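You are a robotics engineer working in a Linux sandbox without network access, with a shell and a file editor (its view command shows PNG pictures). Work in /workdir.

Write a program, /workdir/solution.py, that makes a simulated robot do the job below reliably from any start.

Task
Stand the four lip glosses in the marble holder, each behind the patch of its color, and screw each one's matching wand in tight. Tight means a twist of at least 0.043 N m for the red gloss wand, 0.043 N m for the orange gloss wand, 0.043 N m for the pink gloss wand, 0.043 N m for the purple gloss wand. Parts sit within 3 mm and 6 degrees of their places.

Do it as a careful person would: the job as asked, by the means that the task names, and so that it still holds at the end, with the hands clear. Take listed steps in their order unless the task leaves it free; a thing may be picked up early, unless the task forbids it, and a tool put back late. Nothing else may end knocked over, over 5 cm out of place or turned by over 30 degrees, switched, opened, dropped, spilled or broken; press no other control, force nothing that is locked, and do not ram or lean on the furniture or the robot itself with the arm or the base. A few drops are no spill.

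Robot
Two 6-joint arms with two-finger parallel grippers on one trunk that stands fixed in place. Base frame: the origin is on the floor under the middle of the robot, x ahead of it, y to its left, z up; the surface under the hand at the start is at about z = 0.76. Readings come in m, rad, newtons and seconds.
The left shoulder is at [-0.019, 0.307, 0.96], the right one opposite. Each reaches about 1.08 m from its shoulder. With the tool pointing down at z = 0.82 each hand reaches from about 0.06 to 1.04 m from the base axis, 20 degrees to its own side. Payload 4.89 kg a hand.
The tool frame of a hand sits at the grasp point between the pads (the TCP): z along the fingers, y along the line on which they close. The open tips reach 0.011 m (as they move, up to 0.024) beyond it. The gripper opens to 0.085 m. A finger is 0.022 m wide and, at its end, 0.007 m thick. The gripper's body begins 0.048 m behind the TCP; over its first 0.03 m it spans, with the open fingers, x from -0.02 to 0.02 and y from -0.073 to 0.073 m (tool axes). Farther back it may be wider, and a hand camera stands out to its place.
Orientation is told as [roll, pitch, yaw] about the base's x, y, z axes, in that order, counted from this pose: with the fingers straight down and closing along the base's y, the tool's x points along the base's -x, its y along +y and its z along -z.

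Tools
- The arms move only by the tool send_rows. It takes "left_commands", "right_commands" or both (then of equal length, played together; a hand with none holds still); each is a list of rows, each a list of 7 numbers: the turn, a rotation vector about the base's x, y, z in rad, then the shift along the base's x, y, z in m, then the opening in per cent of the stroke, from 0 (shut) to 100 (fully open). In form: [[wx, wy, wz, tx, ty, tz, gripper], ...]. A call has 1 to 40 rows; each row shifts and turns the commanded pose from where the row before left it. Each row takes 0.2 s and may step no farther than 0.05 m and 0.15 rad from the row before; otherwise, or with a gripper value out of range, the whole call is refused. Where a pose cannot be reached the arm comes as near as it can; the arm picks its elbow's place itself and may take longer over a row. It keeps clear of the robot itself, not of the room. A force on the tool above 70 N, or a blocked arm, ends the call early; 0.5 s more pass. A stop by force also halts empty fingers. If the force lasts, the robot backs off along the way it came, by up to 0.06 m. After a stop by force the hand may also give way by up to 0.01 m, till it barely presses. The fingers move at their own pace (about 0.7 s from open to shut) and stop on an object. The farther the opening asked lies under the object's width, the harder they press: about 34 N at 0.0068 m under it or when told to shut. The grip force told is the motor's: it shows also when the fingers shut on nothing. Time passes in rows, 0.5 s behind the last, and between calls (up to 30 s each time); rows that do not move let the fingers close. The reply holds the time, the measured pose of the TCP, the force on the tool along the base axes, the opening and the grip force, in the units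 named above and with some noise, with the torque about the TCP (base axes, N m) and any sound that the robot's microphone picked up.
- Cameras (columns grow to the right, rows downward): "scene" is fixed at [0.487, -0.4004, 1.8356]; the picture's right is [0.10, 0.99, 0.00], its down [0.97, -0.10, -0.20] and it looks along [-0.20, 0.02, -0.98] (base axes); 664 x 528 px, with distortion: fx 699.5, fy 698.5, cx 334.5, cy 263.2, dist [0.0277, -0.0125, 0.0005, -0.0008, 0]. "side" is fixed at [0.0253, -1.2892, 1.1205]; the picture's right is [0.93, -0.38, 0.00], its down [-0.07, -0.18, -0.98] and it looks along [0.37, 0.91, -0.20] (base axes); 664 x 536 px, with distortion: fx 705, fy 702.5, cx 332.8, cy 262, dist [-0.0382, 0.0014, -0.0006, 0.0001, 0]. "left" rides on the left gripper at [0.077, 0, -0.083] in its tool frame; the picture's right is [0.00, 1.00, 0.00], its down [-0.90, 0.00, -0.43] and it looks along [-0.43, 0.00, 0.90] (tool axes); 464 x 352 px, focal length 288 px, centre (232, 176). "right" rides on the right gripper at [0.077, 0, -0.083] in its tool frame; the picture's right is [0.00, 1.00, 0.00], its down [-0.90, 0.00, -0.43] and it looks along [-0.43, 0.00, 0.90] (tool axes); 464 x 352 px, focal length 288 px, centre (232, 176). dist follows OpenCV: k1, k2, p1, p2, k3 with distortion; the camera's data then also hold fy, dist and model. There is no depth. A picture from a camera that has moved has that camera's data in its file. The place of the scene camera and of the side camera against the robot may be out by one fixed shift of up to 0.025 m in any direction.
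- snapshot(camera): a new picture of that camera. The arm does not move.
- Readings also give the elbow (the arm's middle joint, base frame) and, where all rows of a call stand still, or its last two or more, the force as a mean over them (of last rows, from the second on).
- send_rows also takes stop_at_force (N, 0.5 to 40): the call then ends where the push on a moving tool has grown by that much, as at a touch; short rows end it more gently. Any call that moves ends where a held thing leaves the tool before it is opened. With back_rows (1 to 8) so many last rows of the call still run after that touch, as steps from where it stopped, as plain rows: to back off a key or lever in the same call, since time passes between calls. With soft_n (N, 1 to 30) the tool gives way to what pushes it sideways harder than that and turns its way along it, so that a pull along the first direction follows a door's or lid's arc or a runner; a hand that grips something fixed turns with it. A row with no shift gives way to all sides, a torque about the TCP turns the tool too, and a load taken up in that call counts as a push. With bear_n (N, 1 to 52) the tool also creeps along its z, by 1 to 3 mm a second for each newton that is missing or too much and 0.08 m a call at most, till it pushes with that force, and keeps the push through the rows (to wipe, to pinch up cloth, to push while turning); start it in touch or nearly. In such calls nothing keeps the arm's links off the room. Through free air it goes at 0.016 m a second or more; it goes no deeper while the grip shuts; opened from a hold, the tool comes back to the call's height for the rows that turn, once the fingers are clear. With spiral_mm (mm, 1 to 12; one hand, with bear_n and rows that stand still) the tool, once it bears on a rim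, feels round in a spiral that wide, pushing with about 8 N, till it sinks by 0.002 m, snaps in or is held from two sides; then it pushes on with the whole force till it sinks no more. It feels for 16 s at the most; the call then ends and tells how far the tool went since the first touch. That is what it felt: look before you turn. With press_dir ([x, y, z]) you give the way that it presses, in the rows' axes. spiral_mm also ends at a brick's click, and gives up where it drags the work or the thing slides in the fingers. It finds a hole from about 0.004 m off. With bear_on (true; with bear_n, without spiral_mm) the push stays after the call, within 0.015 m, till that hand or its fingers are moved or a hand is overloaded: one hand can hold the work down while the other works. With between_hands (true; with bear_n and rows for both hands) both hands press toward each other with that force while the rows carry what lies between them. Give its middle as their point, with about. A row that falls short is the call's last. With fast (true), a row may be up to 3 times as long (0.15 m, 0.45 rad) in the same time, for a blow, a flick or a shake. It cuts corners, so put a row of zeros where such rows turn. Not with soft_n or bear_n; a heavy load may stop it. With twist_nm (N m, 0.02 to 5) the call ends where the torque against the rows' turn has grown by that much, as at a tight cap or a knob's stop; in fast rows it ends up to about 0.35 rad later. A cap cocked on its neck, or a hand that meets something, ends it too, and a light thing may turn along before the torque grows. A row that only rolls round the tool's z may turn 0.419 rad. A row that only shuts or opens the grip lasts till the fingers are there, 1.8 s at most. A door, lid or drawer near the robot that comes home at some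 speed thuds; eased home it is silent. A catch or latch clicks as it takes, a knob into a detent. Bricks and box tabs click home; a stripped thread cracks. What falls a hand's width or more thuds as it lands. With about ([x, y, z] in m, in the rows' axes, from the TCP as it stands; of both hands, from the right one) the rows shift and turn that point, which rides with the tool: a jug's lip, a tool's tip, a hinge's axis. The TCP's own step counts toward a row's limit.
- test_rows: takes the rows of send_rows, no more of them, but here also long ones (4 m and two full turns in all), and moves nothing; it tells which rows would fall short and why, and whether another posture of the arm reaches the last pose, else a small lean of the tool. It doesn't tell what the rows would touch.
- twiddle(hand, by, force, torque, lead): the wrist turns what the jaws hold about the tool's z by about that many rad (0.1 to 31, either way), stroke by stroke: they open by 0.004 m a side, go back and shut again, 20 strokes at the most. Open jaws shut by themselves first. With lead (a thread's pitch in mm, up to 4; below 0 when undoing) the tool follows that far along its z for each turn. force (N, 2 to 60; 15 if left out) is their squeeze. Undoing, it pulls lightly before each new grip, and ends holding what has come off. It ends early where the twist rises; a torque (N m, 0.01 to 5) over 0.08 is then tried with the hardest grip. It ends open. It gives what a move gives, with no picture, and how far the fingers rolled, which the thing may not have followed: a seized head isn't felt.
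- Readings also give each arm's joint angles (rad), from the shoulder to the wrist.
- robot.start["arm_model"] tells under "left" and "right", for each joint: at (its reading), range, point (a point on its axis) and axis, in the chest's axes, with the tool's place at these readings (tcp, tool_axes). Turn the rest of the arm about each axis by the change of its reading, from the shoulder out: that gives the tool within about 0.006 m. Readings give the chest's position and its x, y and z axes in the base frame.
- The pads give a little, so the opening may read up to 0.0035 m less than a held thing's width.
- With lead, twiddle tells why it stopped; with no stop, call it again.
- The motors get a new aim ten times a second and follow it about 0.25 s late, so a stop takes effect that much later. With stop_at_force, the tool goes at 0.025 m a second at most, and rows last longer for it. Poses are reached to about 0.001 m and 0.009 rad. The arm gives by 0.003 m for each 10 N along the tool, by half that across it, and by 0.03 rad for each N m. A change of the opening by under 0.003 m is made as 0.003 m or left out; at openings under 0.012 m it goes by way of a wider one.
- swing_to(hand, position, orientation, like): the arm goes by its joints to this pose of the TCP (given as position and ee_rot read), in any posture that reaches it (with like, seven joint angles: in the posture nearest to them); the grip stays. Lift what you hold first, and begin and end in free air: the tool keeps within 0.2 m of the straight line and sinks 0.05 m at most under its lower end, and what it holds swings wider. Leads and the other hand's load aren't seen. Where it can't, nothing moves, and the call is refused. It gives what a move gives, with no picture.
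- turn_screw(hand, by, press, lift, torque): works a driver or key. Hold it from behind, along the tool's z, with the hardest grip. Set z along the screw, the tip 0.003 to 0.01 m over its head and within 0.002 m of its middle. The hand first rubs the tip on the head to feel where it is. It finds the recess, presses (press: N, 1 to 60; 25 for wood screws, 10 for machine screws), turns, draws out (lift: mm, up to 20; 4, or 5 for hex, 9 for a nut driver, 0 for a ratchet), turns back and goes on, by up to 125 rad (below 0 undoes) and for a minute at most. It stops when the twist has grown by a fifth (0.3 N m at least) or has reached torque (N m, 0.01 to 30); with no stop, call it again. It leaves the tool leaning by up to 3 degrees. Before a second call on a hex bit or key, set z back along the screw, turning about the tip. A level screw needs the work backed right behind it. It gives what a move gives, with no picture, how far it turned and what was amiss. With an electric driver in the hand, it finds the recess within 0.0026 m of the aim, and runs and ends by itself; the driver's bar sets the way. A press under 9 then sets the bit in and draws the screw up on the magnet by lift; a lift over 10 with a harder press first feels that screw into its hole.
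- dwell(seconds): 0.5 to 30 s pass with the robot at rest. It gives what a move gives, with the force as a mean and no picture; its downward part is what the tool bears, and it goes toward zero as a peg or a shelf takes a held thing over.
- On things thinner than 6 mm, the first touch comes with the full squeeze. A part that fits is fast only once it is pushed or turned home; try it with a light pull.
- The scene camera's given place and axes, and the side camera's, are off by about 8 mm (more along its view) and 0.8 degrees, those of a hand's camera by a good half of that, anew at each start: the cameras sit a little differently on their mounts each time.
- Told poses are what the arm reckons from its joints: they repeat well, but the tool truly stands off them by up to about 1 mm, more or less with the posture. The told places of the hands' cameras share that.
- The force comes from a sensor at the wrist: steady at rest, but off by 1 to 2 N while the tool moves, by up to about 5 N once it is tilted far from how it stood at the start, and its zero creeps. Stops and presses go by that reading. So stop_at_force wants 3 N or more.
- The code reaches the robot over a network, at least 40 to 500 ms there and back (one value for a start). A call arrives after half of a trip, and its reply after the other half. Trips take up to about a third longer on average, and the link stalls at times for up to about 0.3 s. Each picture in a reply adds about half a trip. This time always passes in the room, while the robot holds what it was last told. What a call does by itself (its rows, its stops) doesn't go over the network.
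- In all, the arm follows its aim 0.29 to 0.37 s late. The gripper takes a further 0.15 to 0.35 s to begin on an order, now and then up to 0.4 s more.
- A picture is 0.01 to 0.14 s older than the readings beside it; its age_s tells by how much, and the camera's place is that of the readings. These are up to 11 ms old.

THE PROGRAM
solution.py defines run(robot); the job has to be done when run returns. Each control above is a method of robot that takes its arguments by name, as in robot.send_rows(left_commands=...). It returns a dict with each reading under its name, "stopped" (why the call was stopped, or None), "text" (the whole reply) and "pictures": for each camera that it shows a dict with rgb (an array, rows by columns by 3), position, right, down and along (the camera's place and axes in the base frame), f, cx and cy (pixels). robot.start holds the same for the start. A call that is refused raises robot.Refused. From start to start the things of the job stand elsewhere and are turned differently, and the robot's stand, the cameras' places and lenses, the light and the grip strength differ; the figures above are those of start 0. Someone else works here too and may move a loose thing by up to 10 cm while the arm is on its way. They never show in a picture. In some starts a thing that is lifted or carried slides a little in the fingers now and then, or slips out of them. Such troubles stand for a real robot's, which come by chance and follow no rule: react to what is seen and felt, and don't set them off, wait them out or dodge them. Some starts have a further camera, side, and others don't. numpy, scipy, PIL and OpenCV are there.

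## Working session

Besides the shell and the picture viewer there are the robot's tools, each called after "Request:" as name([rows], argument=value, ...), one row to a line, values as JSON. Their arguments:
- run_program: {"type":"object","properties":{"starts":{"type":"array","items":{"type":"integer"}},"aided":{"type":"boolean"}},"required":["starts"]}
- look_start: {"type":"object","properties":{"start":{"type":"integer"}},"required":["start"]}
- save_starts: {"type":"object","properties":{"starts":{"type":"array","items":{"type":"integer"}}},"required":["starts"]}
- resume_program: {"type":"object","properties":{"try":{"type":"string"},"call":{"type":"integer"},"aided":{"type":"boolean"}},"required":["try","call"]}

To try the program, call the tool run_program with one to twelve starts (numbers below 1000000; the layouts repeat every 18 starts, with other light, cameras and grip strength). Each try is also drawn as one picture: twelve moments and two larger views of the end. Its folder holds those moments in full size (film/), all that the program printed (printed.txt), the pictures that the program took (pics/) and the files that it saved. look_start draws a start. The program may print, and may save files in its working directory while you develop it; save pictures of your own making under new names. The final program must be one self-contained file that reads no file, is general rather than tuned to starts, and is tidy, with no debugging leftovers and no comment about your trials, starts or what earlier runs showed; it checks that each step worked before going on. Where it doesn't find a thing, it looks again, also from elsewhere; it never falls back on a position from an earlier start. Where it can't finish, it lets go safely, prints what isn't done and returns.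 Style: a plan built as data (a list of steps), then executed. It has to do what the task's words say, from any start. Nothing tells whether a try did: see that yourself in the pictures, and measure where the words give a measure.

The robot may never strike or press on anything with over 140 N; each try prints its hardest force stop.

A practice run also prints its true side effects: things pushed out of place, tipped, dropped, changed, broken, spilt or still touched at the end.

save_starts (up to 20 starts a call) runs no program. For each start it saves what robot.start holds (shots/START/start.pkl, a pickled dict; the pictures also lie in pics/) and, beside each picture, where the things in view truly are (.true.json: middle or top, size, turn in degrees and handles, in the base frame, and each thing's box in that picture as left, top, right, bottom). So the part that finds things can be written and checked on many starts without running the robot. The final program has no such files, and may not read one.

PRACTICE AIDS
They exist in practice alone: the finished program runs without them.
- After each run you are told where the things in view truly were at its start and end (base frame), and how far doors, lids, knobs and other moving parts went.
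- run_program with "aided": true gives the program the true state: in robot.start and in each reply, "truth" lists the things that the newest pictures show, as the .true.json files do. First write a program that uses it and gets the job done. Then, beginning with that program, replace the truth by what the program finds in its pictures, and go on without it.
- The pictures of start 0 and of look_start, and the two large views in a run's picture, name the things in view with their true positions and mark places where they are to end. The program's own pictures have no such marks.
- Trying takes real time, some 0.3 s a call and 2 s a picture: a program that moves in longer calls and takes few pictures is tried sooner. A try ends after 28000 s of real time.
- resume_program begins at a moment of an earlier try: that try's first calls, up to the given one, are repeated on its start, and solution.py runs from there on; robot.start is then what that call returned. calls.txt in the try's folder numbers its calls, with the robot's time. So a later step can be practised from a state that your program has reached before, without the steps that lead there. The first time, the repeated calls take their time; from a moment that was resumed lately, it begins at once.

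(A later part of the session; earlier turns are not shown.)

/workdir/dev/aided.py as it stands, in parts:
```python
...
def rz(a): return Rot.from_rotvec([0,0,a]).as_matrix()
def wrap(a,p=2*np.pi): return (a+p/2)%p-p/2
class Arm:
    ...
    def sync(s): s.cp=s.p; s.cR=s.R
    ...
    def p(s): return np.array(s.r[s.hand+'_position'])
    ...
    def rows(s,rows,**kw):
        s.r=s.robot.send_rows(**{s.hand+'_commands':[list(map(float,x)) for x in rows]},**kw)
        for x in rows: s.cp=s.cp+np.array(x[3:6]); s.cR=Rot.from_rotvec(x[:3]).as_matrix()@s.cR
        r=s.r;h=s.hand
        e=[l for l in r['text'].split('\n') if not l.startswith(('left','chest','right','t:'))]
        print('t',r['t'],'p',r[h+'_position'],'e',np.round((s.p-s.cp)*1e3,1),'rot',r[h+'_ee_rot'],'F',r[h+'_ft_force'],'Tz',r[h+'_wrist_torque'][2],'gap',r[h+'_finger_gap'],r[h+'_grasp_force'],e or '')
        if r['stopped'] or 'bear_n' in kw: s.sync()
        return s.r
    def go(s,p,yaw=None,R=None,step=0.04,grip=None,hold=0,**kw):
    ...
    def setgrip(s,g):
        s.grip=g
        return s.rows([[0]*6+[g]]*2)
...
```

Request:
resume_program(try="runs/007_start2", call=18)

```text
start 2: the program ran to its end; ended at 30 s after 8 calls; force stops 0; side effects: none; picture: runs/008_start2/film.png
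truly, at the start (base frame, m): red lip gloss middle [0.717, 0.237, 0.794], turned 133.0 degrees; orange lip gloss middle [0.531, 0.147, 0.794], turned -83.0 degrees; pink lip gloss middle [0.614, 0.178, 0.794], turned -82.0 degrees; purple lip gloss middle [0.672, 0.2, 0.794], turned 8.0 degrees; red gloss wand middle [0.867, -0.111, 0.808], turned -55.0 degrees; orange gloss wand middle [0.799, -0.16, 0.808], turned -55.0 degrees; pink gloss wand middle [0.902, -0.087, 0.808], turned -55.0 degrees; purple gloss wand middle [0.833, -0.136, 0.808], turned -55.0 degrees; wand block middle [0.85, -0.124, 0.786], turned -55.0 degrees; brush washing bowl middle [0.806, 0.396, 0.786], turned -45.0 degrees; face cloth middle [0.631, 0.559, 0.763], its own corners [[0.441, 0.547, 0.764], [0.635, 0.374, 0.763], [0.812, 0.568, 0.763], [0.619, 0.741, 0.765]], 100% lying open; marble holder middle [0.764, 0.071, 0.778], turned -45.0 degrees; silver hair clip arm middle [0.971, 0.385, 0.84], turned to -0.0 degrees (shut 0.0, open 24.0); hair clip middle [0.972, 0.385, 0.838], turned -51.0 degrees; gold hair clip arm middle [0.986, 0.4, 0.84], turned to -0.0 degrees (shut 0.0, open 24.0); hair clip middle [0.986, 0.4, 0.838], turned -43.0 degrees
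truly, at the end (base frame, m): red lip gloss middle [0.717, 0.237, 0.794], turned 133.0 degrees; orange lip gloss middle [0.531, 0.147, 0.794], turned -83.0 degrees; pink lip gloss middle [0.614, 0.178, 0.794], turned -82.0 degrees; purple lip gloss middle [0.672, 0.2, 0.794], turned 8.0 degrees; red gloss wand middle [0.867, -0.111, 0.808], turned -55.0 degrees; orange gloss wand middle [0.799, -0.16, 0.808], turned -55.0 degrees; pink gloss wand middle [0.902, -0.087, 0.808], turned -55.0 degrees; purple gloss wand middle [0.833, -0.136, 0.808], turned -55.0 degrees; marble holder middle [0.764, 0.071, 0.778], turned -45.0 degrees; brush washing bowl middle [0.806, 0.396, 0.786], turned -45.0 degrees; bangle middle [0.948, 0.198, 0.765], turned -45.0 degrees; silver hair clip arm middle [0.971, 0.385, 0.84], turned to -0.0 degrees (shut 0.0, open 24.0); hair clip middle [0.972, 0.385, 0.838], turned -51.0 degrees; gold hair clip arm middle [0.986, 0.4, 0.84], turned to -0.0 degrees (shut 0.0, open 24.0); hair clip middle [0.986, 0.4, 0.838], turned -43.0 degrees; pedestal dish middle [0.986, 0.4, 0.807], turned -45.0 degrees
truly, parts that move: silver hair clip arm turns from 0 (shut) to 24 (open) degrees: -0 at the start, -0 to -0 on the way, -0 at the end; gold hair clip arm turns from 0 (shut) to 24 (open) degrees: -0 at the start, -0 to -0 on the way, -0 at the end
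.78, 0.31, 0.92] 0.785 right hand would fall short: row 2, 3, 4 (row 2: joint 3 at its end (1 is at the shoulder); short by 0.049 m and 0.244 rad; no clear posture reaches the last pose from here) {'stopped': None, 'right hand would fall short': 'row 2, 3, 4 (row 2: joint 3 at its end (1 is at the shoulder); short by 0.049 m and 0.244 rad; no clear posture reaches the last pose from here)', 'pictures': {}}
t 29.1 p [0.6956, 0.1947, 0.9821] rot [0.0, -0.005, 1.454] F [0.7, -0.9, -0.1] T [0.11, 0.09, 0.01] gap 0.036 0.1 stop None []
t: 29.1
left_position: [0.4002, 0.4499, 1.1198]
left_ee_rot: [0.0, 0.0, 0.0]
left_ft_force: [0.6, -0.1, 0.2]
left_wrist_torque: [0.01, 0.1, 0.01]
left_finger_gap: 0.0853
left_grasp_force: 0.1
left_joint angles: [-0.49, -0.431, 0.0, 1.962, 1.531, 1.571, -0.49]
left_elbow: [-0.0931, 0.3301, 1.3459]
right_position: [0.6956, 0.1947, 0.9821]
right_ee_rot: [0.0, -0.005, 1.454]
right_ft_force: [0.7, -0.9, -0.1]
right_wrist_torque: [0.11, 0.09, 0.01]
right_finger_gap: 0.036
right_grasp_force: 0.1
right_joint angles: [0.616, 1.218, 0.0, 0.049, 1.272, 1.567, -0.838]
right_elbow: [0.382, -0.184, 1.107]
right hand out of reach, approached as far as the arm can: row 5 (row 5: joint 3 at its end (1 is at the shoulder); short by 0.022 m and 0.14 rad)
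right joints allow a turn about the tool's z of: [3.84, -2.094]
chest position: [-0.0001, 0.0, 0.9602]
chest axes: [[1.0, 0.0, 0.0], [0.0, 1.0, 0.0], [0.0, 0.0, 1.0]]
t 30.0 p [0.6965, 0.197, 0.98] rot [-0.01, -0.005, 1.428] F [-0.4, -0.9, -0.2] T [0.12, -0.06, 0.01] gap 0.036 0.2 stop None []
t: 30.0
left_position: [0.4002, 0.4499, 1.1198]
left_ee_rot: [0.0, 0.0, 0.0]
left_ft_force: [0.5, -0.1, 0.1]
left_wrist_torque: [-0.01, 0.09, 0.01]
left_finger_gap: 0.0853
left_grasp_force: 0.0
left_joint angles: [-0.49, -0.431, 0.0, 1.962, 1.531, 1.571, -0.49]
left_elbow: [-0.0931, 0.3301, 1.3459]
right_position: [0.6965, 0.197, 0.98]
right_ee_rot: [-0.01, -0.005, 1.428]
right_ft_force: [-0.4, -0.9, -0.2]
right_wrist_torque: [0.12, -0.06, 0.01]
right_finger_gap: 0.036
right_grasp_force: 0.2
right_joint angles: [0.62, 1.21, 0.0, 0.075, 1.295, 1.574, -0.81]
right_elbow: [0.38, -0.1839, 1.1101]
right hand out of reach, approached as far as the arm can: row 1 (row 1: joint 3 at its end (1 is at the shoulder); short by 0.018 m and 0.105 rad)
right joints allow a turn about the tool's z of: [3.84, -2.094]
chest position: [-0.0002, 0.0, 0.9602]
chest axes: [[1.0, 0.0, 0.0001], [0.0, 1.0, 0.0], [-0.0001, 0.0, 1.0]]
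```

```bash
cd /workdir && python3 - <<'EOF'
s=open('dev/aided.py').read()
head=s[:s.index("COL=[")]
head=head.replace("if not l.startswith(('left','chest','right','t:'))]","if not l.startswith(('left_','chest','right_','t:')) and 'joints allow' not in l]")
head=head.replace("if r['stopped'] or 'bear_n' in kw: s.sync()","if r['stopped'] or 'bear_n' in kw or np.linalg.norm(s.p-s.cp)>0.004: s.sync()")
head+='''
def ry(a): return Rot.from_rotvec([0,a,0]).as_matrix()
def stretch(hand,p,R):
    sg=1 if hand=='right' else -1
    W=np.array(p)+R[:,2]*0.242-[0.06,-0.42*sg,0.96]
    az=np.arctan2(W[1],W[0])-sg*np.arcsin(0.127/np.hypot(W[0],W[1]))
    n=np.array([-np.sin(az),np.cos(az),0]); a=np.cross(n,R[:,2]); a/=np.linalg.norm(a)
    V=W-0.1*a; V-=n*(V@n)
    return np.linalg.norm(V)
def azim(hand,p): return np.arctan2(p[1]+(0.42 if hand=='right' else -0.42),p[0]-0.06)
COL=['red','orange','pink','purple']
def run(robot):
    T={}; log=[]
    arms={h:Arm(robot,h) for h in ['left','right']}
    a=arms['right']
    def snap(tag,cam=None):
        cam=cam or a.hand
        r=robot.snapshot(camera=cam)
        for t in r['truth']:
            if t['name'] in T and np.linalg.norm(np.subtract(t['centre'],T[t['name']]['centre']))>0.003 and not tag.startswith(t['name'].split()[0]): print('!! moved',tag,T[t['name']],t)
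            T[t['name']]=t
        log.append(dict(tag=tag,cam=cam,pic=r['pictures'][cam],truth=dict(T),seen=[t['name'] for t in r['truth']],p=a.p,R=a.R,gap=a.gap))
    def rel(name,tag):
        t=T[name]; print('  REL',tag,name,np.round(a.R.T@(np.array(t['centre'])-a.p)*1e3,1),t['yaw'],t['tilt'])
    for t in robot.start['truth']: T[t['name']]=t
    def park(x):
        x.go([*x.cp[:2],max(x.cp[2],0.93)]); x.go([0.40,0.45 if x.hand=='left' else -0.55,1.12],0)
    def view(tag,X,yaw,hc,pitch=0,roll=0):
        az=azim(a.hand,X); yaw=az+np.clip(wrap(yaw-az),-2.2,2.2)
        for lean in np.arange(0,0.8,0.04):
            R=Rot.from_rotvec(lean*np.array([np.sin(az),-np.cos(az),0])).as_matrix()@rz(yaw)@Rot.from_euler('xy',[roll,pitch]).as_matrix()
            ray=R@np.array([0.28,0,-0.96]); cam=np.array(X)-ray*hc/0.96; p=cam-R@np.array([-0.077,0,0.083])
            if stretch(a.hand,p,R)<0.805: break
        a.go(p,R=R,hold=1); snap(tag)
    def cal():
        top=np.array([H[0],H[1],0.796])
        view('cal0',top,hy,0.20)
        view('cal1',top,hy-1.9,0.24)
        view('cal2',top,hy-0.6,0.24,roll=0.3)
        view('cal3',top,hy+0.3,0.24,pitch=-0.3)
        view('cal4',top,hy+1.4,0.24)
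    try:
        park(arms['left'])
        snap('scene','scene')
        if 'marble holder' in T: H=np.array(T['marble holder']['centre']); hy=np.radians(T['marble holder']['yaw'])+np.pi/2
        else:
            hy=0
            if 'face cloth' in T:
                c=np.array(T['face cloth']['centre']); hy=0 if c[1]<0.1 else np.pi/4
                H=c+rz(hy)@np.array([-0.252,-0.4385,0.015])
            else: H=np.array([0.64,-0.04,0.778])
        top=np.array([H[0],H[1],0.796])
        view('survey0',top+rz(hy)@[-0.04,0,0],hy,0.34)
        if 'marble holder' in T: H=np.array(T['marble holder']['centre']); hy=np.radians(T['marble holder']['yaw'])+np.pi/2
        top=np.array([H[0],H[1],0.796])
        cal()
        view('survey1',top+rz(hy)@[-0.06,0.14,0],hy,0.32)
        view('survey2',top+rz(hy)@[-0.02,0.14,0],hy+1.2,0.32)
        done=[]
        def clear(n,y):
            c=np.array(T[n+' lip gloss']['centre']); best=1
            for m in COL:
                if m==n or m in done: continue
                d=np.abs(rz(-y)@(np.array(T[m+' lip gloss']['centre'])-c))[:2]-[0.014,0.036]
                best=min(best,np.linalg.norm(np.maximum(d,0))+min(max(d),0)-0.012)
            return best
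        def bestyaw(n):
            y=wrap(np.radians(T[n+' lip gloss']['yaw'])-hy,np.pi/2)+hy
            y2=y-np.pi/2 if y>hy else y+np.pi/2
            return max([y,y2],key=lambda q:min(clear(n,q),0.015))
        def near(n): return stretch('right',[*T[n+' lip gloss']['centre'][:2],0.92],np.eye(3))<0.81
        while len(done)<4:
            n=max([c for c in COL if c not in done],key=lambda c:min(clear(c,bestyaw(c)),0.015)+0.005*near(c)); i=COL.index(n); name=n+' lip gloss'
            print('==',name)
            if a.hand!=('right' if near(n) else 'left'):
                park(a); a=arms['right' if near(n) else 'left']; a.grip=100; cal()
            c=np.array(T[name]['centre'])
            a.grip=42; view(n+' look',[c[0],c[1],0.829],hy,0.17)
            for k in range(4):
                c=np.array(T[name]['centre']); y=bestyaw(n)
                a.go([c[0],c[1],0.875],y); snap(n+' hover')
                if np.linalg.norm(c-T[name]['centre'])<0.002: break
                print('!! moved on the way',c,T[name])
            if T[name]['tilt']>10: print('!! lying'); done.append(n); continue
            a.go([c[0],c[1],0.820],y,step=0.03)
            a.setgrip(10); snap(n+' gripped'); rel(name,'gripped')
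            a.go([c[0],c[1],0.918],y,step=0.03)
            pk=H+rz(hy)@np.array([0.014,0.069-0.046*i,0])
            a.go([pk[0],pk[1],0.918],hy); snap(n+' carried'); rel(name,'carried')
            done.append(n)
            if a.gap<0.012: print('!! lost'); a.setgrip(42); view(n+' lost',(top+c)/2,hy,0.33); print(T[name]); continue
            a.go([pk[0],pk[1],0.868],hy,hold=1); snap(n+' above'); rel(name,'above')
            a.go([pk[0],pk[1],0.822],hy,step=0.005,stop_at_force=5)
            if a.p[2]>0.845:
                print('!! rim'); snap(n+' rim'); rel(name,'rim')
                a.rows([[0]*6+[a.grip]]*3,bear_n=8,spiral_mm=4); snap(n+' spiral'); rel(name,'spiral')
            a.setgrip(32); a.go([*a.cp[:2],0.885],hy); snap(n+' placed'); print('  ',T[name],pk)
        if a.hand=='left': park(a); a=arms['right']
        B=np.mean([T[c+' gloss wand']['centre'] for c in COL],0)
        a.go([*a.cp[:2],0.93]); a.grip=100; view('wands0',[B[0],B[1],0.846],hy,0.26)
        for i,n in enumerate(COL):
            name=n+' gloss wand'; print('==',name)
            if T[n+' lip gloss']['centre'][2]<0.8: continue
            for k in range(4):
                c=np.array(T[name]['centre']); y=np.radians(T[name]['yaw'])+np.pi/2
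                for lean in np.arange(0,0.8,0.04):
                    R=rz(y)@ry(-lean)
                    if stretch('right',[c[0],c[1],0.95],R)<0.81: break
                a.grip=45; view(n+' wlook',[c[0],c[1],0.846],y,0.17,pitch=0.2)
                a.go([c[0],c[1],0.89],R=R); snap(n+' whover')
                if np.linalg.norm(c-T[name]['centre'])<0.002: break
                print('!! moved on the way',c,T[name])
            a.go([c[0],c[1],0.841],step=0.03)
            a.setgrip(12); snap(n+' wgripped'); rel(name,'gripped')
            a.go([c[0],c[1],0.945],step=0.03)
            pk=np.array(T[n+' lip gloss']['centre']); y2=hy if lean==0 else azim('right',pk)
            a.go([pk[0],pk[1],0.945],R=rz(y2)@ry(-lean)); snap(n+' wcarried'); rel(name,'carried')
            if a.gap<0.013: print('!! lost'); a.setgrip(42); view(n+' wlost',(top+c)/2,hy,0.33); print(T[name]); continue
            a.go([pk[0],pk[1],0.92]); snap(n+' wabove'); rel(name,'above')
            a.go([pk[0],pk[1],0.85],step=0.005,stop_at_force=4); snap(n+' win'); rel(name,'in')
            a.setgrip(33)
            a.go([*a.cp[:2],0.90]); a.go(a.cp,hy); snap(n+' wrest')
            az=azim('right',pk)-0.15; tot=0; stop=False
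            a.go([pk[0],pk[1],0.873])
            yaw=hy
            for s in range(5):
                d=az+2.5-yaw; m=int(np.ceil(d/0.41)); a.rows([[0,0,d/m,0,0,0,33]]*m); yaw=az+2.5
                a.setgrip(17)
                if s<2: steps=[0.4]*12+[0.2]
                else: steps=[0.3]*3+[0.1]*37
                y0=yaw
                r=a.rows([[0,0,-x,0,0,0,17] for x in steps],bear_n=2,twist_nm=0.04)
                yaw=az+wrap(r['right_ee_rot'][2]-az); tot+=y0-yaw
                if r['stopped']:
                    for k in range(14):
                        r=a.rows([[0,0,-0.04,0,0,0,17]]+[[0]*6+[17]]*2)
                        if r['right_wrist_torque'][2]>=0.13: break
                    yaw2=az+wrap(r['right_ee_rot'][2]-az); print('TIGHT',tot,yaw-yaw2,k,r['right_wrist_torque'][2])
                    a.rows([[0,0,0.09,0,0,0,17]]); a.setgrip(33); break
                a.setgrip(33)
            a.grip=36; a.go([*a.cp[:2],0.91]); a.go(a.cp,hy); snap(n+' wdone'); print('  DONE',T[name],T[n+' lip gloss'])
    finally:
        pickle.dump(log,open('log.pkl','wb'))
'''
open('dev/aided2.py','w').write(head); open('solution.py','w').write(head)
EOF
df -h /workdir | tail -1
```

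```text
/dev/vda        252G  1.6G   80G   2% /
```

Request:
run_program(starts=[2,11,0,3], aided=true)

```text
start 2: the program ran to its end; ended at 365 s after 273 calls; force stops 0; side effects: none; picture: runs/009_start2/film.png
truly, at the start (base frame, m): red lip gloss middle [0.717, 0.237, 0.794], turned 133.0 degrees; orange lip gloss middle [0.531, 0.147, 0.794], turned -83.0 degrees; pink lip gloss middle [0.614, 0.178, 0.794], turned -82.0 degrees; purple lip gloss middle [0.672, 0.2, 0.794], turned 8.0 degrees; red gloss wand middle [0.867, -0.111, 0.808], turned -55.0 degrees; orange gloss wand middle [0.799, -0.16, 0.808], turned -55.0 degrees; pink gloss wand middle [0.902, -0.087, 0.808], turned -55.0 degrees; purple gloss wand middle [0.833, -0.136, 0.808], turned -55.0 degrees; wand block middle [0.85, -0.124, 0.786], turned -55.0 degrees; brush washing bowl middle [0.806, 0.396, 0.786], turned -45.0 degrees; face cloth middle [0.631, 0.559, 0.763], its own corners [[0.441, 0.547, 0.764], [0.635, 0.374, 0.763], [0.812, 0.568, 0.763], [0.619, 0.741, 0.765]], 100% lying open; marble holder middle [0.764, 0.071, 0.778], turned -45.0 degrees; silver hair clip arm middle [0.971, 0.385, 0.84], turned to -0.0 degrees (shut 0.0, open 24.0); hair clip middle [0.972, 0.385, 0.838], turned -51.0 degrees; gold hair clip arm middle [0.986, 0.4, 0.84], turned to -0.0 degrees (shut 0.0, open 24.0); hair clip middle [0.986, 0.4, 0.838], turned -43.0 degrees
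truly, at the end (base frame, m): red lip gloss middle [0.725, 0.129, 0.805], turned 136.0 degrees; orange lip gloss middle [0.757, 0.097, 0.805], turned -45.0 degrees; pink lip gloss middle [0.79, 0.064, 0.805], turned -45.0 degrees; purple lip gloss middle [0.822, 0.032, 0.805], turned 45.0 degrees; red gloss wand middle [0.725, 0.129, 0.831], turned -152.0 degrees; orange gloss wand middle [0.757, 0.097, 0.826], turned -45.0 degrees; pink gloss wand middle [0.79, 0.064, 0.83], turned 167.0 degrees; purple gloss wand middle [0.822, 0.032, 0.826], turned -45.0 degrees; marble holder middle [0.764, 0.071, 0.778], turned -45.0 degrees; wand block middle [0.85, -0.124, 0.786], turned -55.0 degrees; bangle middle [0.948, 0.198, 0.765], turned -45.0 degrees; brush washing bowl middle [0.806, 0.396, 0.786], turned -45.0 degrees; mirror light knob middle [1.19, 0.029, 0.79], turned to 0.0 degrees (shut 0.0, open 120.0); silver hair clip arm middle [0.971, 0.385, 0.84], turned to -0.0 degrees (shut 0.0, open 24.0); hair clip middle [0.972, 0.385, 0.838], turned -51.0 degrees; gold hair clip arm middle [0.986, 0.4, 0.84], turned to -0.0 degrees (shut 0.0, open 24.0)
truly, parts that move: silver hair clip arm turns from 0 (shut) to 24 (open) degrees: -0 at the start, -0 to -0 on the way, -0 at the end; gold hair clip arm turns from 0 (shut) to 24 (open) degrees: -0 at the start, -0 to -0 on the way, -0 at the end; mirror light knob turns from 0 (shut) to 120 (open) degrees: 0 at the start, 0 to 0 on the way, 0 at the end
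.3] Tz -0.01 gap 0.0286 0.1 
t 341.0 p [0.8235, 0.0319, 0.8677] e [ 0.9 -0.1 -1. ] rot [-0.002, 0.0, 2.89] F [0.6, -1.2, -0.3] Tz -0.01 gap 0.0197 19.8 
t 345.5 p [0.8227, 0.0316, 0.8666] e [ 0.1 -0.4 -2.1] rot [-0.002, 0.0, 0.501] F [-0.2, -0.9, 0.7] Tz -0.01 gap 0.0197 19.7 ['stopped in row 20 (right hand): the torque grew by the amount asked; the commanded pose is now the measured one']
t 346.8 p [0.8228, 0.0315, 0.8666] e [ 0.1 -0.1  0. ] rot [-0.002, 0.0, 0.468] F [0.7, -0.6, -0.2] Tz -0.03 gap 0.0197 19.3 
t 348.1 p [0.8228, 0.0315, 0.8666] e [ 0.1 -0.1  0. ] rot [-0.002, 0.0, 0.431] F [0.4, -0.2, 0.6] Tz -0.01 gap 0.0197 19.2 
t 349.4 p [0.8227, 0.0313, 0.8666] e [ 0.  -0.3  0. ] rot [-0.003, 0.0, 0.386] F [-0.2, -1.2, 0.4] Tz 0.04 gap 0.0197 19.4 
t 350.7 p [0.8226, 0.0313, 0.8666] e [-0.1 -0.3  0. ] rot [-0.002, -0.002, 0.349] F [-0.4, -0.9, 0.2] Tz 0.05 gap 0.0197 19.2 
t 352.0 p [0.8226, 0.0312, 0.8665] e [-0.1 -0.4 -0.1] rot [-0.002, -0.002, 0.312] F [-0.3, -0.7, -0.2] Tz 0.03 gap 0.0197 19.5 
t 353.3 p [0.8225, 0.0312, 0.8665] e [-0.2 -0.4 -0.1] rot [-0.002, -0.002, 0.267] F [0.3, -1.4, 0.2] Tz 0.07 gap 0.0197 19.4 
t 354.6 p [0.8222, 0.0311, 0.8665] e [-0.5 -0.5 -0.1] rot [-0.002, -0.002, 0.232] F [-1.3, -1.2, 0.3] Tz 0.1 gap 0.0197 19.5 
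t 355.9 p [0.822, 0.0311, 0.8664] e [-0.7 -0.5 -0.2] rot [-0.002, -0.004, 0.189] F [-1.4, -0.5, 0.3] Tz 0.1 gap 0.019 19.3 
t 357.2 p [0.8224, 0.0312, 0.8664] e [-0.3 -0.4 -0.2] rot [-0.002, -0.004, 0.148] F [-0.7, -0.1, 0.3] Tz 0.1 gap 0.019 19.1 
t 358.5 p [0.8223, 0.0313, 0.8664] e [-0.4 -0.3 -0.2] rot [-0.002, -0.002, 0.115] F [-3.3, -0.7, 0.4] Tz 0.15 gap 0.019 19.0 
TIGHT 12.388434078473319 0.3859999999999997 9 0.15
t 359.4 p [0.8225, 0.0312, 0.8664] e [-0.2 -0.4 -0.2] rot [-0.002, -0.002, 0.196] F [-0.2, 0.0, 0.3] Tz -0.02 gap 0.019 19.2 
t 360.9 p [0.8224, 0.0313, 0.8663] e [-0.3 -0.3 -0.3] rot [-0.002, -0.002, 0.196] F [-0.1, 0.1, 0.1] Tz -0.02 gap 0.0286 0.1 
t 362.7 p [0.8227, 0.0315, 0.9104] e [ 0.  -0.1  0.4] rot [-0.002, -0.002, 0.196] F [0.3, -0.1, -0.4] Tz -0.02 gap 0.0313 0.0 
t 364.4 p [0.8226, 0.0316, 0.9103] e [-0.1  0.   0.3] rot [0.0, -0.002, 0.789] F [0.7, -0.7, -0.4] Tz 0.0 gap 0.0313 0.1 
  DONE {'name': 'purple gloss wand', 'centre': [0.822, 0.032, 0.826], 'size': [0.02, 0.02, 0.076], 'yaw': -45.0, 'tilt': 0, 'foot_top_z': [0.788, 0.864]} {'name': 'purple lip gloss', 'centre': [0.822, 0.032, 0.805], 'size': [0.018, 0.018, 0.069], 'yaw': 45.0, 'tilt': 0, 'foot_top_z': [0.77, 0.839]}

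start 11: the program ran to its end; ended at 384 s after 266 calls; force stops 0; side effects: none; picture: runs/009_start11/film.png
truly, at the start (base frame, m): red lip gloss middle [0.672, 0.192, 0.794], turned -25.0 degrees; orange lip gloss middle [0.586, 0.042, 0.794], turned -52.0 degrees; pink lip gloss middle [0.659, 0.23, 0.794], turned -144.0 degrees; purple lip gloss middle [0.592, 0.23, 0.794], turned -160.0 degrees; red gloss wand middle [0.893, -0.072, 0.808], turned -67.0 degrees; orange gloss wand middle [0.816, -0.104, 0.808], turned -67.0 degrees; pink gloss wand middle [0.932, -0.056, 0.808], turned -67.0 degrees; purple gloss wand middle [0.855, -0.088, 0.808], turned -67.0 degrees; wand block middle [0.874, -0.08, 0.786], turned -67.0 degrees; marble holder middle [0.764, 0.071, 0.778], turned -45.0 degrees; face cloth middle [0.631, 0.559, 0.763], its own corners [[0.441, 0.547, 0.764], [0.635, 0.374, 0.763], [0.812, 0.568, 0.763], [0.619, 0.741, 0.765]], 100% lying open; brush washing bowl middle [0.806, 0.396, 0.786], turned -45.0 degrees
truly, at the end (base frame, m): red lip gloss middle [0.725, 0.129, 0.805], turned -45.0 degrees; orange lip gloss middle [0.757, 0.096, 0.805], turned -46.0 degrees; pink lip gloss middle [0.789, 0.063, 0.804], turned 136.0 degrees; purple lip gloss middle [0.821, 0.03, 0.804], turned -136.0 degrees; red gloss wand middle [0.725, 0.129, 0.829], turned -33.0 degrees; orange gloss wand middle [0.757, 0.096, 0.826], turned -45.0 degrees; pink gloss wand middle [0.789, 0.063, 0.828], turned 166.0 degrees; purple gloss wand middle [0.821, 0.03, 0.826], turned -47.0 degrees; marble holder middle [0.763, 0.069, 0.778], turned -46.0 degrees; wand block middle [0.874, -0.08, 0.786], turned -67.0 degrees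; bangle middle [0.948, 0.198, 0.765], turned -45.0 degrees; brush washing bowl middle [0.806, 0.396, 0.786], turned -45.0 degrees; mirror light knob middle [1.19, 0.029, 0.79], turned to 0.0 degrees (shut 0.0, open 120.0); silver hair clip arm middle [0.971, 0.385, 0.84], turned to -0.0 degrees (shut 0.0, open 24.0); hair clip middle [0.972, 0.385, 0.838], turned -51.0 degrees; gold hair clip arm middle [0.986, 0.4, 0.84], turned to -0.0 degrees (shut 0.0, open 24.0)
truly, parts that move: silver hair clip arm turns from 0 (shut) to 24 (open) degrees: -0 at the start, -0 to -0 on the way, -0 at the end; gold hair clip arm turns from 0 (shut) to 24 (open) degrees: -0 at the start, -0 to -0 on the way, -0 at the end; mirror light knob turns from 0 (shut) to 120 (open) degrees: 0 at the start, 0 to 0 on the way, 0 at the end
0.002, -0.004, -2.117] F [-0.3, 0.1, 0.0] Tz 0.0 gap 0.0284 0.1 
t 359.1 p [0.821, 0.0299, 0.8671] e [-0.1 -0.3 -1. ] rot [0.003, -0.001, 2.885] F [-0.5, -0.3, 0.1] Tz 0.0 gap 0.0284 0.1 
t 360.7 p [0.821, 0.0299, 0.8671] e [-0.1 -0.3 -1. ] rot [0.003, -0.001, 2.887] F [-0.5, -0.4, 0.6] Tz 0.0 gap 0.0196 21.0 
t 366.6 p [0.8209, 0.0299, 0.8661] e [-0.2 -0.3 -2. ] rot [0.004, -0.002, 0.565] F [-0.5, -0.4, 0.7] Tz 0.0 gap 0.0196 20.9 ['stopped in row 19 (right hand): the torque grew by the amount asked; the commanded pose is now the measured one']
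t 367.9 p [0.8209, 0.03, 0.8661] e [0.  0.1 0. ] rot [0.004, -0.002, 0.532] F [-0.6, -0.2, 0.3] Tz 0.0 gap 0.0196 20.4 
t 369.3 p [0.8209, 0.0299, 0.8661] e [0. 0. 0.] rot [0.003, -0.002, 0.492] F [-0.6, -0.5, 0.3] Tz 0.06 gap 0.0196 20.8 
t 370.6 p [0.8209, 0.0299, 0.866] e [ 0.   0.  -0.1] rot [0.004, -0.002, 0.452] F [-0.3, -0.4, 0.1] Tz 0.05 gap 0.0196 20.6 
t 372.0 p [0.8209, 0.0299, 0.866] e [ 0.   0.  -0.1] rot [0.003, -0.001, 0.412] F [-0.3, 0.0, 0.5] Tz 0.07 gap 0.0196 20.9 
t 373.3 p [0.8209, 0.0299, 0.866] e [ 0.   0.  -0.1] rot [0.003, -0.002, 0.37] F [-0.2, -0.6, 0.5] Tz 0.08 gap 0.0196 20.5 
t 374.7 p [0.8209, 0.0299, 0.866] e [ 0.   0.  -0.1] rot [0.004, -0.002, 0.334] F [-0.6, -0.6, 0.2] Tz 0.08 gap 0.0196 20.7 
t 376.0 p [0.8209, 0.0299, 0.866] e [ 0.   0.  -0.1] rot [0.004, -0.002, 0.288] F [-0.2, -0.5, 0.2] Tz 0.08 gap 0.0196 20.8 
t 377.3 p [0.8209, 0.0299, 0.866] e [ 0.   0.  -0.1] rot [0.002, -0.002, 0.253] F [-0.1, -0.4, 0.4] Tz 0.09 gap 0.0196 20.6 
t 378.7 p [0.8209, 0.0299, 0.866] e [ 0.   0.  -0.1] rot [0.002, -0.002, 0.217] F [-0.4, -0.5, 0.1] Tz 0.15 gap 0.0196 20.1 
TIGHT 12.32105410746594 0.34799999999999986 8 0.15
t 379.6 p [0.8209, 0.0299, 0.866] e [ 0.   0.  -0.1] rot [0.002, -0.002, 0.299] F [-0.1, -0.6, 0.2] Tz 0.0 gap 0.0196 20.0 
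t 381.0 p [0.8209, 0.03, 0.866] e [ 0.   0.1 -0.1] rot [0.002, -0.002, 0.299] F [-0.1, -0.3, 0.2] Tz 0.0 gap 0.0284 0.1 
t 382.1 p [0.8212, 0.0302, 0.91] e [0.3 0.3 0. ] rot [0.002, -0.002, 0.299] F [-0.2, -0.5, 0.4] Tz 0.0 gap 0.0312 0.2 
t 383.7 p [0.821, 0.0302, 0.9103] e [0.1 0.3 0.3] rot [-0.002, 0.004, 0.785] F [-0.2, -0.4, 0.5] Tz 0.0 gap 0.0312 0.0 
  DONE {'name': 'purple gloss wand', 'centre': [0.821, 0.03, 0.826], 'size': [0.02, 0.02, 0.076], 'yaw': -47.0, 'tilt': 0, 'foot_top_z': [0.788, 0.864]} {'name': 'purple lip gloss', 'centre': [0.821, 0.03, 0.804], 'size': [0.018, 0.018, 0.069], 'yaw': -136.0, 'tilt': 0, 'foot_top_z': [0.77, 0.839]}

start 0: the program ran to its end; ended at 400 s after 266 calls; force stops 0; side effects: none; picture: runs/009_start0/film.png
truly, at the start (base frame, m): red lip gloss middle [0.335, -0.418, 0.794], turned -49.0 degrees; orange lip gloss middle [0.362, -0.245, 0.794], turned -139.0 degrees; pink lip gloss middle [0.311, -0.26, 0.794], turned -93.0 degrees; purple lip gloss middle [0.4, -0.327, 0.794], turned -24.0 degrees; red gloss wand middle [0.42, -0.647, 0.808], turned -91.0 degrees; orange gloss wand middle [0.336, -0.644, 0.808], turned -91.0 degrees; pink gloss wand middle [0.462, -0.648, 0.808], turned -91.0 degrees; purple gloss wand middle [0.378, -0.645, 0.808], turned -91.0 degrees; wand block middle [0.399, -0.646, 0.786], turned -91.0 degrees; swatch card middle [0.565, -1.01, 0.76], turned -84.0 degrees; face cloth middle [0.692, -0.051, 0.763], its own corners [[0.549, 0.075, 0.764], [0.563, -0.184, 0.763], [0.826, -0.173, 0.763], [0.811, 0.086, 0.765]], 100% lying open
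truly, at the end (base frame, m): red lip gloss middle [0.454, -0.421, 0.805], turned -89.0 degrees; orange lip gloss middle [0.454, -0.467, 0.805], turned -179.0 degrees; pink lip gloss middle [0.454, -0.513, 0.805], turned -89.0 degrees; purple lip gloss middle [0.454, -0.559, 0.804], turned -1.0 degrees; red gloss wand middle [0.454, -0.421, 0.826], turned -89.0 degrees; orange gloss wand middle [0.454, -0.467, 0.826], turned -89.0 degrees; pink gloss wand middle [0.454, -0.513, 0.826], turned -89.0 degrees; purple gloss wand middle [0.454, -0.559, 0.826], turned -91.0 degrees; marble holder middle [0.44, -0.49, 0.778], turned -90.0 degrees; wand block middle [0.399, -0.646, 0.786], turned -91.0 degrees; bangle middle [0.66, -0.53, 0.765], turned -90.0 degrees; brush washing bowl middle [0.7, -0.29, 0.786], turned -90.0 degrees; silver hair clip arm middle [0.809, -0.415, 0.84], turned to -0.0 degrees (shut 0.0, open 24.0); gold hair clip arm middle [0.83, -0.415, 0.84], turned to -0.0 degrees (shut 0.0, open 24.0); pedestal dish middle [0.83, -0.415, 0.807], turned -90.0 degrees; black hair clip arm middle [0.851, -0.415, 0.84], turned to -0.0 degrees (shut 0.0, open 24.0)
truly, parts that move: silver hair clip arm turns from 0 (shut) to 24 (open) degrees: -0 at the start, -0 to -0 on the way, -0 at the end; gold hair clip arm turns from 0 (shut) to 24 (open) degrees: -0 at the start, -0 to -0 on the way, -0 at the end; black hair clip arm turns from 0 (shut) to 24 (open) degrees: -0 at the start, -0 to -0 on the way, -0 at the end; mirror light knob turns from 0 (shut) to 120 (open) degrees: 0 at the start, 0 to 0 on the way, 0 at the end
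002, 0.005, 2.016] F [0.7, 0.4, -0.6] Tz -0.01 gap 0.0283 0.1 
t 369.3 p [0.4538, -0.5588, 0.8699] e [-0.2  0.4 -0.9] rot [-0.004, 0.005, 2.017] F [0.8, 0.3, -0.5] Tz 0.0 gap 0.0196 19.8 
t 374.4 p [0.454, -0.5591, 0.8678] e [ 0.   0.1 -3. ] rot [-0.002, 0.002, -2.986] F [0.3, -0.4, -0.8] Tz 0.01 gap 0.0196 20.0 
t 376.0 p [0.454, -0.5591, 0.8678] e [0. 0. 0.] rot [-0.002, 0.002, -2.986] F [0.3, 0.2, -0.9] Tz 0.0 gap 0.0283 0.0 
t 379.4 p [0.4533, -0.5583, 0.8679] e [-0.7  0.8  0.1] rot [-0.002, 0.002, 2.013] F [0.6, 0.4, -0.7] Tz 0.01 gap 0.0283 0.1 
t 381.0 p [0.4533, -0.5583, 0.8679] e [-0.7  0.8  0.1] rot [0.0, 0.002, 2.013] F [0.5, 0.3, -0.5] Tz 0.0 gap 0.0192 19.6 
t 385.6 p [0.4537, -0.5587, 0.867] e [-0.3  0.4 -0.8] rot [0.0, -0.002, -0.428] F [1.2, 1.1, 0.5] Tz -0.02 gap 0.0192 19.7 ['stopped in row 20 (right hand): the torque grew by the amount asked; the commanded pose is now the measured one']
t 387.0 p [0.4539, -0.5589, 0.8671] e [ 0.2 -0.2  0.1] rot [0.0, -0.002, -0.459] F [1.2, -0.2, -0.7] Tz 0.0 gap 0.0192 19.4 
t 388.4 p [0.454, -0.559, 0.8671] e [ 0.3 -0.3  0.1] rot [0.0, -0.003, -0.501] F [1.0, 0.4, -1.0] Tz 0.07 gap 0.0192 20.0 
t 389.8 p [0.4541, -0.5591, 0.8671] e [ 0.4 -0.4  0.1] rot [0.0, -0.002, -0.538] F [0.7, -0.3, -0.7] Tz 0.07 gap 0.0192 19.3 
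t 391.2 p [0.4542, -0.5592, 0.867] e [ 0.5 -0.5  0. ] rot [0.0, -0.002, -0.58] F [0.5, 0.1, -0.6] Tz 0.07 gap 0.0192 20.0 
t 392.6 p [0.4542, -0.5593, 0.8671] e [ 0.5 -0.6  0.1] rot [0.0, 0.0, -0.618] F [0.2, -0.2, -0.4] Tz 0.09 gap 0.0192 19.4 
t 394.0 p [0.4543, -0.5595, 0.8671] e [ 0.6 -0.8  0.1] rot [0.0, 0.0, -0.658] F [0.6, -1.1, -1.3] Tz 0.15 gap 0.0192 19.4 
TIGHT 12.4375204572197 0.22999999999999998 5 0.15
t 395.0 p [0.4543, -0.5594, 0.8671] e [ 0.6 -0.7  0.1] rot [0.0, 0.0, -0.578] F [0.2, 0.6, -0.6] Tz -0.01 gap 0.0192 20.2 
t 396.6 p [0.4543, -0.5594, 0.8671] e [ 0.6 -0.7  0.1] rot [0.0, 0.0, -0.576] F [0.2, 0.6, -0.8] Tz 0.0 gap 0.0283 0.0 
t 398.4 p [0.4539, -0.5593, 0.9097] e [ 0.2 -0.6 -0.3] rot [0.0, 0.0, -0.576] F [0.3, 0.1, -1.8] Tz -0.03 gap 0.0312 0.1 
t 400.2 p [0.4539, -0.5593, 0.9097] e [ 0.2 -0.6 -0.3] rot [0.0, 0.0, 0.005] F [0.4, 0.5, -1.3] Tz -0.03 gap 0.0312 0.0 
  DONE {'name': 'purple gloss wand', 'centre': [0.454, -0.559, 0.826], 'size': [0.02, 0.02, 0.076], 'yaw': -91.0, 'tilt': 0, 'foot_top_z': [0.788, 0.864]} {'name': 'purple lip gloss', 'centre': [0.454, -0.559, 0.804], 'size': [0.018, 0.018, 0.069], 'yaw': -1.0, 'tilt': 0, 'foot_top_z': [0.77, 0.839]}

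start 3: the program ran to its end; ended at 332 s after 224 calls; force stops 0; side effects: none; picture: runs/009_start3/film.png
truly, at the start (base frame, m): red lip gloss middle [0.685, 0.0, 0.794], turned 51.0 degrees; orange lip gloss middle [0.594, -0.153, 0.794], turned -60.0 degrees; pink lip gloss middle [0.661, 0.077, 0.794], turned 7.0 degrees; purple lip gloss middle [0.607, -0.193, 0.794], turned -56.0 degrees; red gloss wand middle [0.867, -0.336, 0.808], turned -66.0 degrees; orange gloss wand middle [0.79, -0.37, 0.808], turned -66.0 degrees; pink gloss wand middle [0.906, -0.319, 0.808], turned -66.0 degrees; purple gloss wand middle [0.829, -0.353, 0.808], turned -66.0 degrees; face cloth middle [0.631, 0.347, 0.763], its own corners [[0.441, 0.335, 0.764], [0.635, 0.162, 0.763], [0.812, 0.356, 0.763], [0.619, 0.529, 0.765]], 100% lying open; brush washing bowl middle [0.806, 0.184, 0.786], turned -45.0 degrees
truly, at the end (base frame, m): red lip gloss middle [0.725, -0.083, 0.804], turned 45.0 degrees; orange lip gloss middle [0.757, -0.115, 0.805], turned -134.0 degrees; pink lip gloss middle [0.681, 0.039, 0.795], turned 12.0 degrees; purple lip gloss middle [0.822, -0.181, 0.804], turned -47.0 degrees; red gloss wand middle [0.725, -0.083, 0.828], turned -124.0 degrees; orange gloss wand middle [0.757, -0.115, 0.828], turned -148.0 degrees; pink gloss wand middle [0.906, -0.319, 0.808], turned -66.0 degrees; purple gloss wand middle [0.822, -0.181, 0.826], turned -47.0 degrees; marble holder middle [0.764, -0.141, 0.778], turned -45.0 degrees; wand block middle [0.848, -0.345, 0.786], turned -66.0 degrees; bangle middle [0.948, -0.014, 0.765], turned -45.0 degrees; brush washing bowl middle [0.806, 0.184, 0.786], turned -45.0 degrees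; mirror light knob middle [1.19, -0.183, 0.79], turned to 0.0 degrees (shut 0.0, open 120.0); silver hair clip arm middle [0.971, 0.173, 0.84], turned to -0.0 degrees (shut 0.0, open 24.0); hair clip middle [0.972, 0.173, 0.838], turned -51.0 degrees; gold hair clip arm middle [0.986, 0.187, 0.84], turned to -0.0 degrees (shut 0.0, open 24.0)
truly, parts that move: silver hair clip arm turns from 0 (shut) to 24 (open) degrees: -0 at the start, -0 to -0 on the way, -0 at the end; gold hair clip arm turns from 0 (shut) to 24 (open) degrees: -0 at the start, -0 to -0 on the way, -0 at the end; mirror light knob turns from 0 (shut) to 120 (open) degrees: 0 at the start, 0 to 0 on the way, 0 at the end
rot [0.0, -0.002, 2.662] F [0.1, -0.3, -0.2] Tz -0.01 gap 0.0284 0.2 
t 304.6 p [0.8223, -0.1812, 0.868] e [-0.2 -0.4  0.1] rot [0.0, -0.002, 2.66] F [0.2, -0.3, -0.7] Tz -0.01 gap 0.0194 22.3 
t 311.1 p [0.8221, -0.1807, 0.867] e [-0.4  0.1 -0.9] rot [0.007, 0.002, 0.366] F [-0.2, 0.4, 0.3] Tz 0.0 gap 0.0194 21.6 ['stopped in row 18 (right hand): the torque grew by the amount asked; the commanded pose is now the measured one']
t 312.5 p [0.8221, -0.1804, 0.867] e [0.  0.3 0. ] rot [0.009, 0.002, 0.328] F [0.0, 0.5, 0.3] Tz 0.0 gap 0.0194 21.7 
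t 313.9 p [0.822, -0.1802, 0.867] e [-0.1  0.5  0. ] rot [0.011, 0.0, 0.29] F [0.1, 0.9, 0.4] Tz 0.03 gap 0.0194 21.3 
t 315.4 p [0.8219, -0.1802, 0.867] e [-0.2  0.5  0. ] rot [0.011, 0.0, 0.248] F [0.4, 1.0, 0.0] Tz 0.03 gap 0.0194 21.4 
t 316.8 p [0.8219, -0.1801, 0.867] e [-0.2  0.6  0. ] rot [0.009, 0.0, 0.206] F [0.9, 1.1, -0.3] Tz 0.07 gap 0.0194 21.6 
t 318.2 p [0.8219, -0.1801, 0.867] e [-0.2  0.6  0. ] rot [0.009, 0.0, 0.165] F [0.6, 1.3, -0.4] Tz 0.05 gap 0.0194 21.6 
t 319.7 p [0.8217, -0.1805, 0.867] e [-0.4  0.2  0. ] rot [0.013, -0.002, 0.129] F [0.5, 1.8, 0.2] Tz 0.07 gap 0.0194 21.4 
t 321.3 p [0.8218, -0.1802, 0.867] e [-0.3  0.5  0. ] rot [0.011, 0.0, 0.087] F [0.2, 0.2, 0.0] Tz 0.07 gap 0.0194 21.5 
t 322.7 p [0.8218, -0.1805, 0.867] e [-0.3  0.2  0. ] rot [0.014, 0.0, 0.05] F [0.3, 1.1, 0.3] Tz 0.08 gap 0.0194 22.1 
t 324.1 p [0.8217, -0.1804, 0.8669] e [-0.4  0.3 -0.1] rot [0.012, 0.0, 0.009] F [0.7, 2.3, 0.0] Tz 0.09 gap 0.0194 21.4 
t 325.6 p [0.8217, -0.1805, 0.867] e [-0.4  0.2  0. ] rot [0.011, 0.002, -0.023] F [0.8, 1.9, 0.1] Tz 0.28 gap 0.0194 21.3 
TIGHT 12.287791976058546 0.3889999999999998 9 0.28
t 326.6 p [0.8218, -0.1806, 0.8669] e [-0.3  0.1 -0.1] rot [0.007, 0.002, 0.054] F [0.4, -0.1, 0.0] Tz -0.01 gap 0.0194 21.1 
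t 328.3 p [0.8217, -0.1807, 0.8669] e [-0.4  0.  -0.1] rot [0.007, 0.002, 0.054] F [0.3, -0.2, 0.0] Tz -0.01 gap 0.0284 0.0 
t 329.5 p [0.8218, -0.1805, 0.91] e [-0.3  0.2 -0. ] rot [0.007, 0.002, 0.054] F [0.3, -0.2, -0.4] Tz -0.02 gap 0.0313 0.1 
t 331.6 p [0.8218, -0.1803, 0.9093] e [-0.3  0.4 -0.7] rot [0.005, -0.001, 0.783] F [0.1, 0.1, -0.2] Tz 0.01 gap 0.0313 0.0 
  DONE {'name': 'purple gloss wand', 'centre': [0.822, -0.181, 0.826], 'size': [0.02, 0.02, 0.076], 'yaw': -47.0, 'tilt': 0, 'foot_top_z': [0.788, 0.864]} {'name': 'purple lip gloss', 'centre': [0.822, -0.181, 0.804], 'size': [0.018, 0.018, 0.069], 'yaw': -47.0, 'tilt': 0, 'foot_top_z': [0.77, 0.839]}
```

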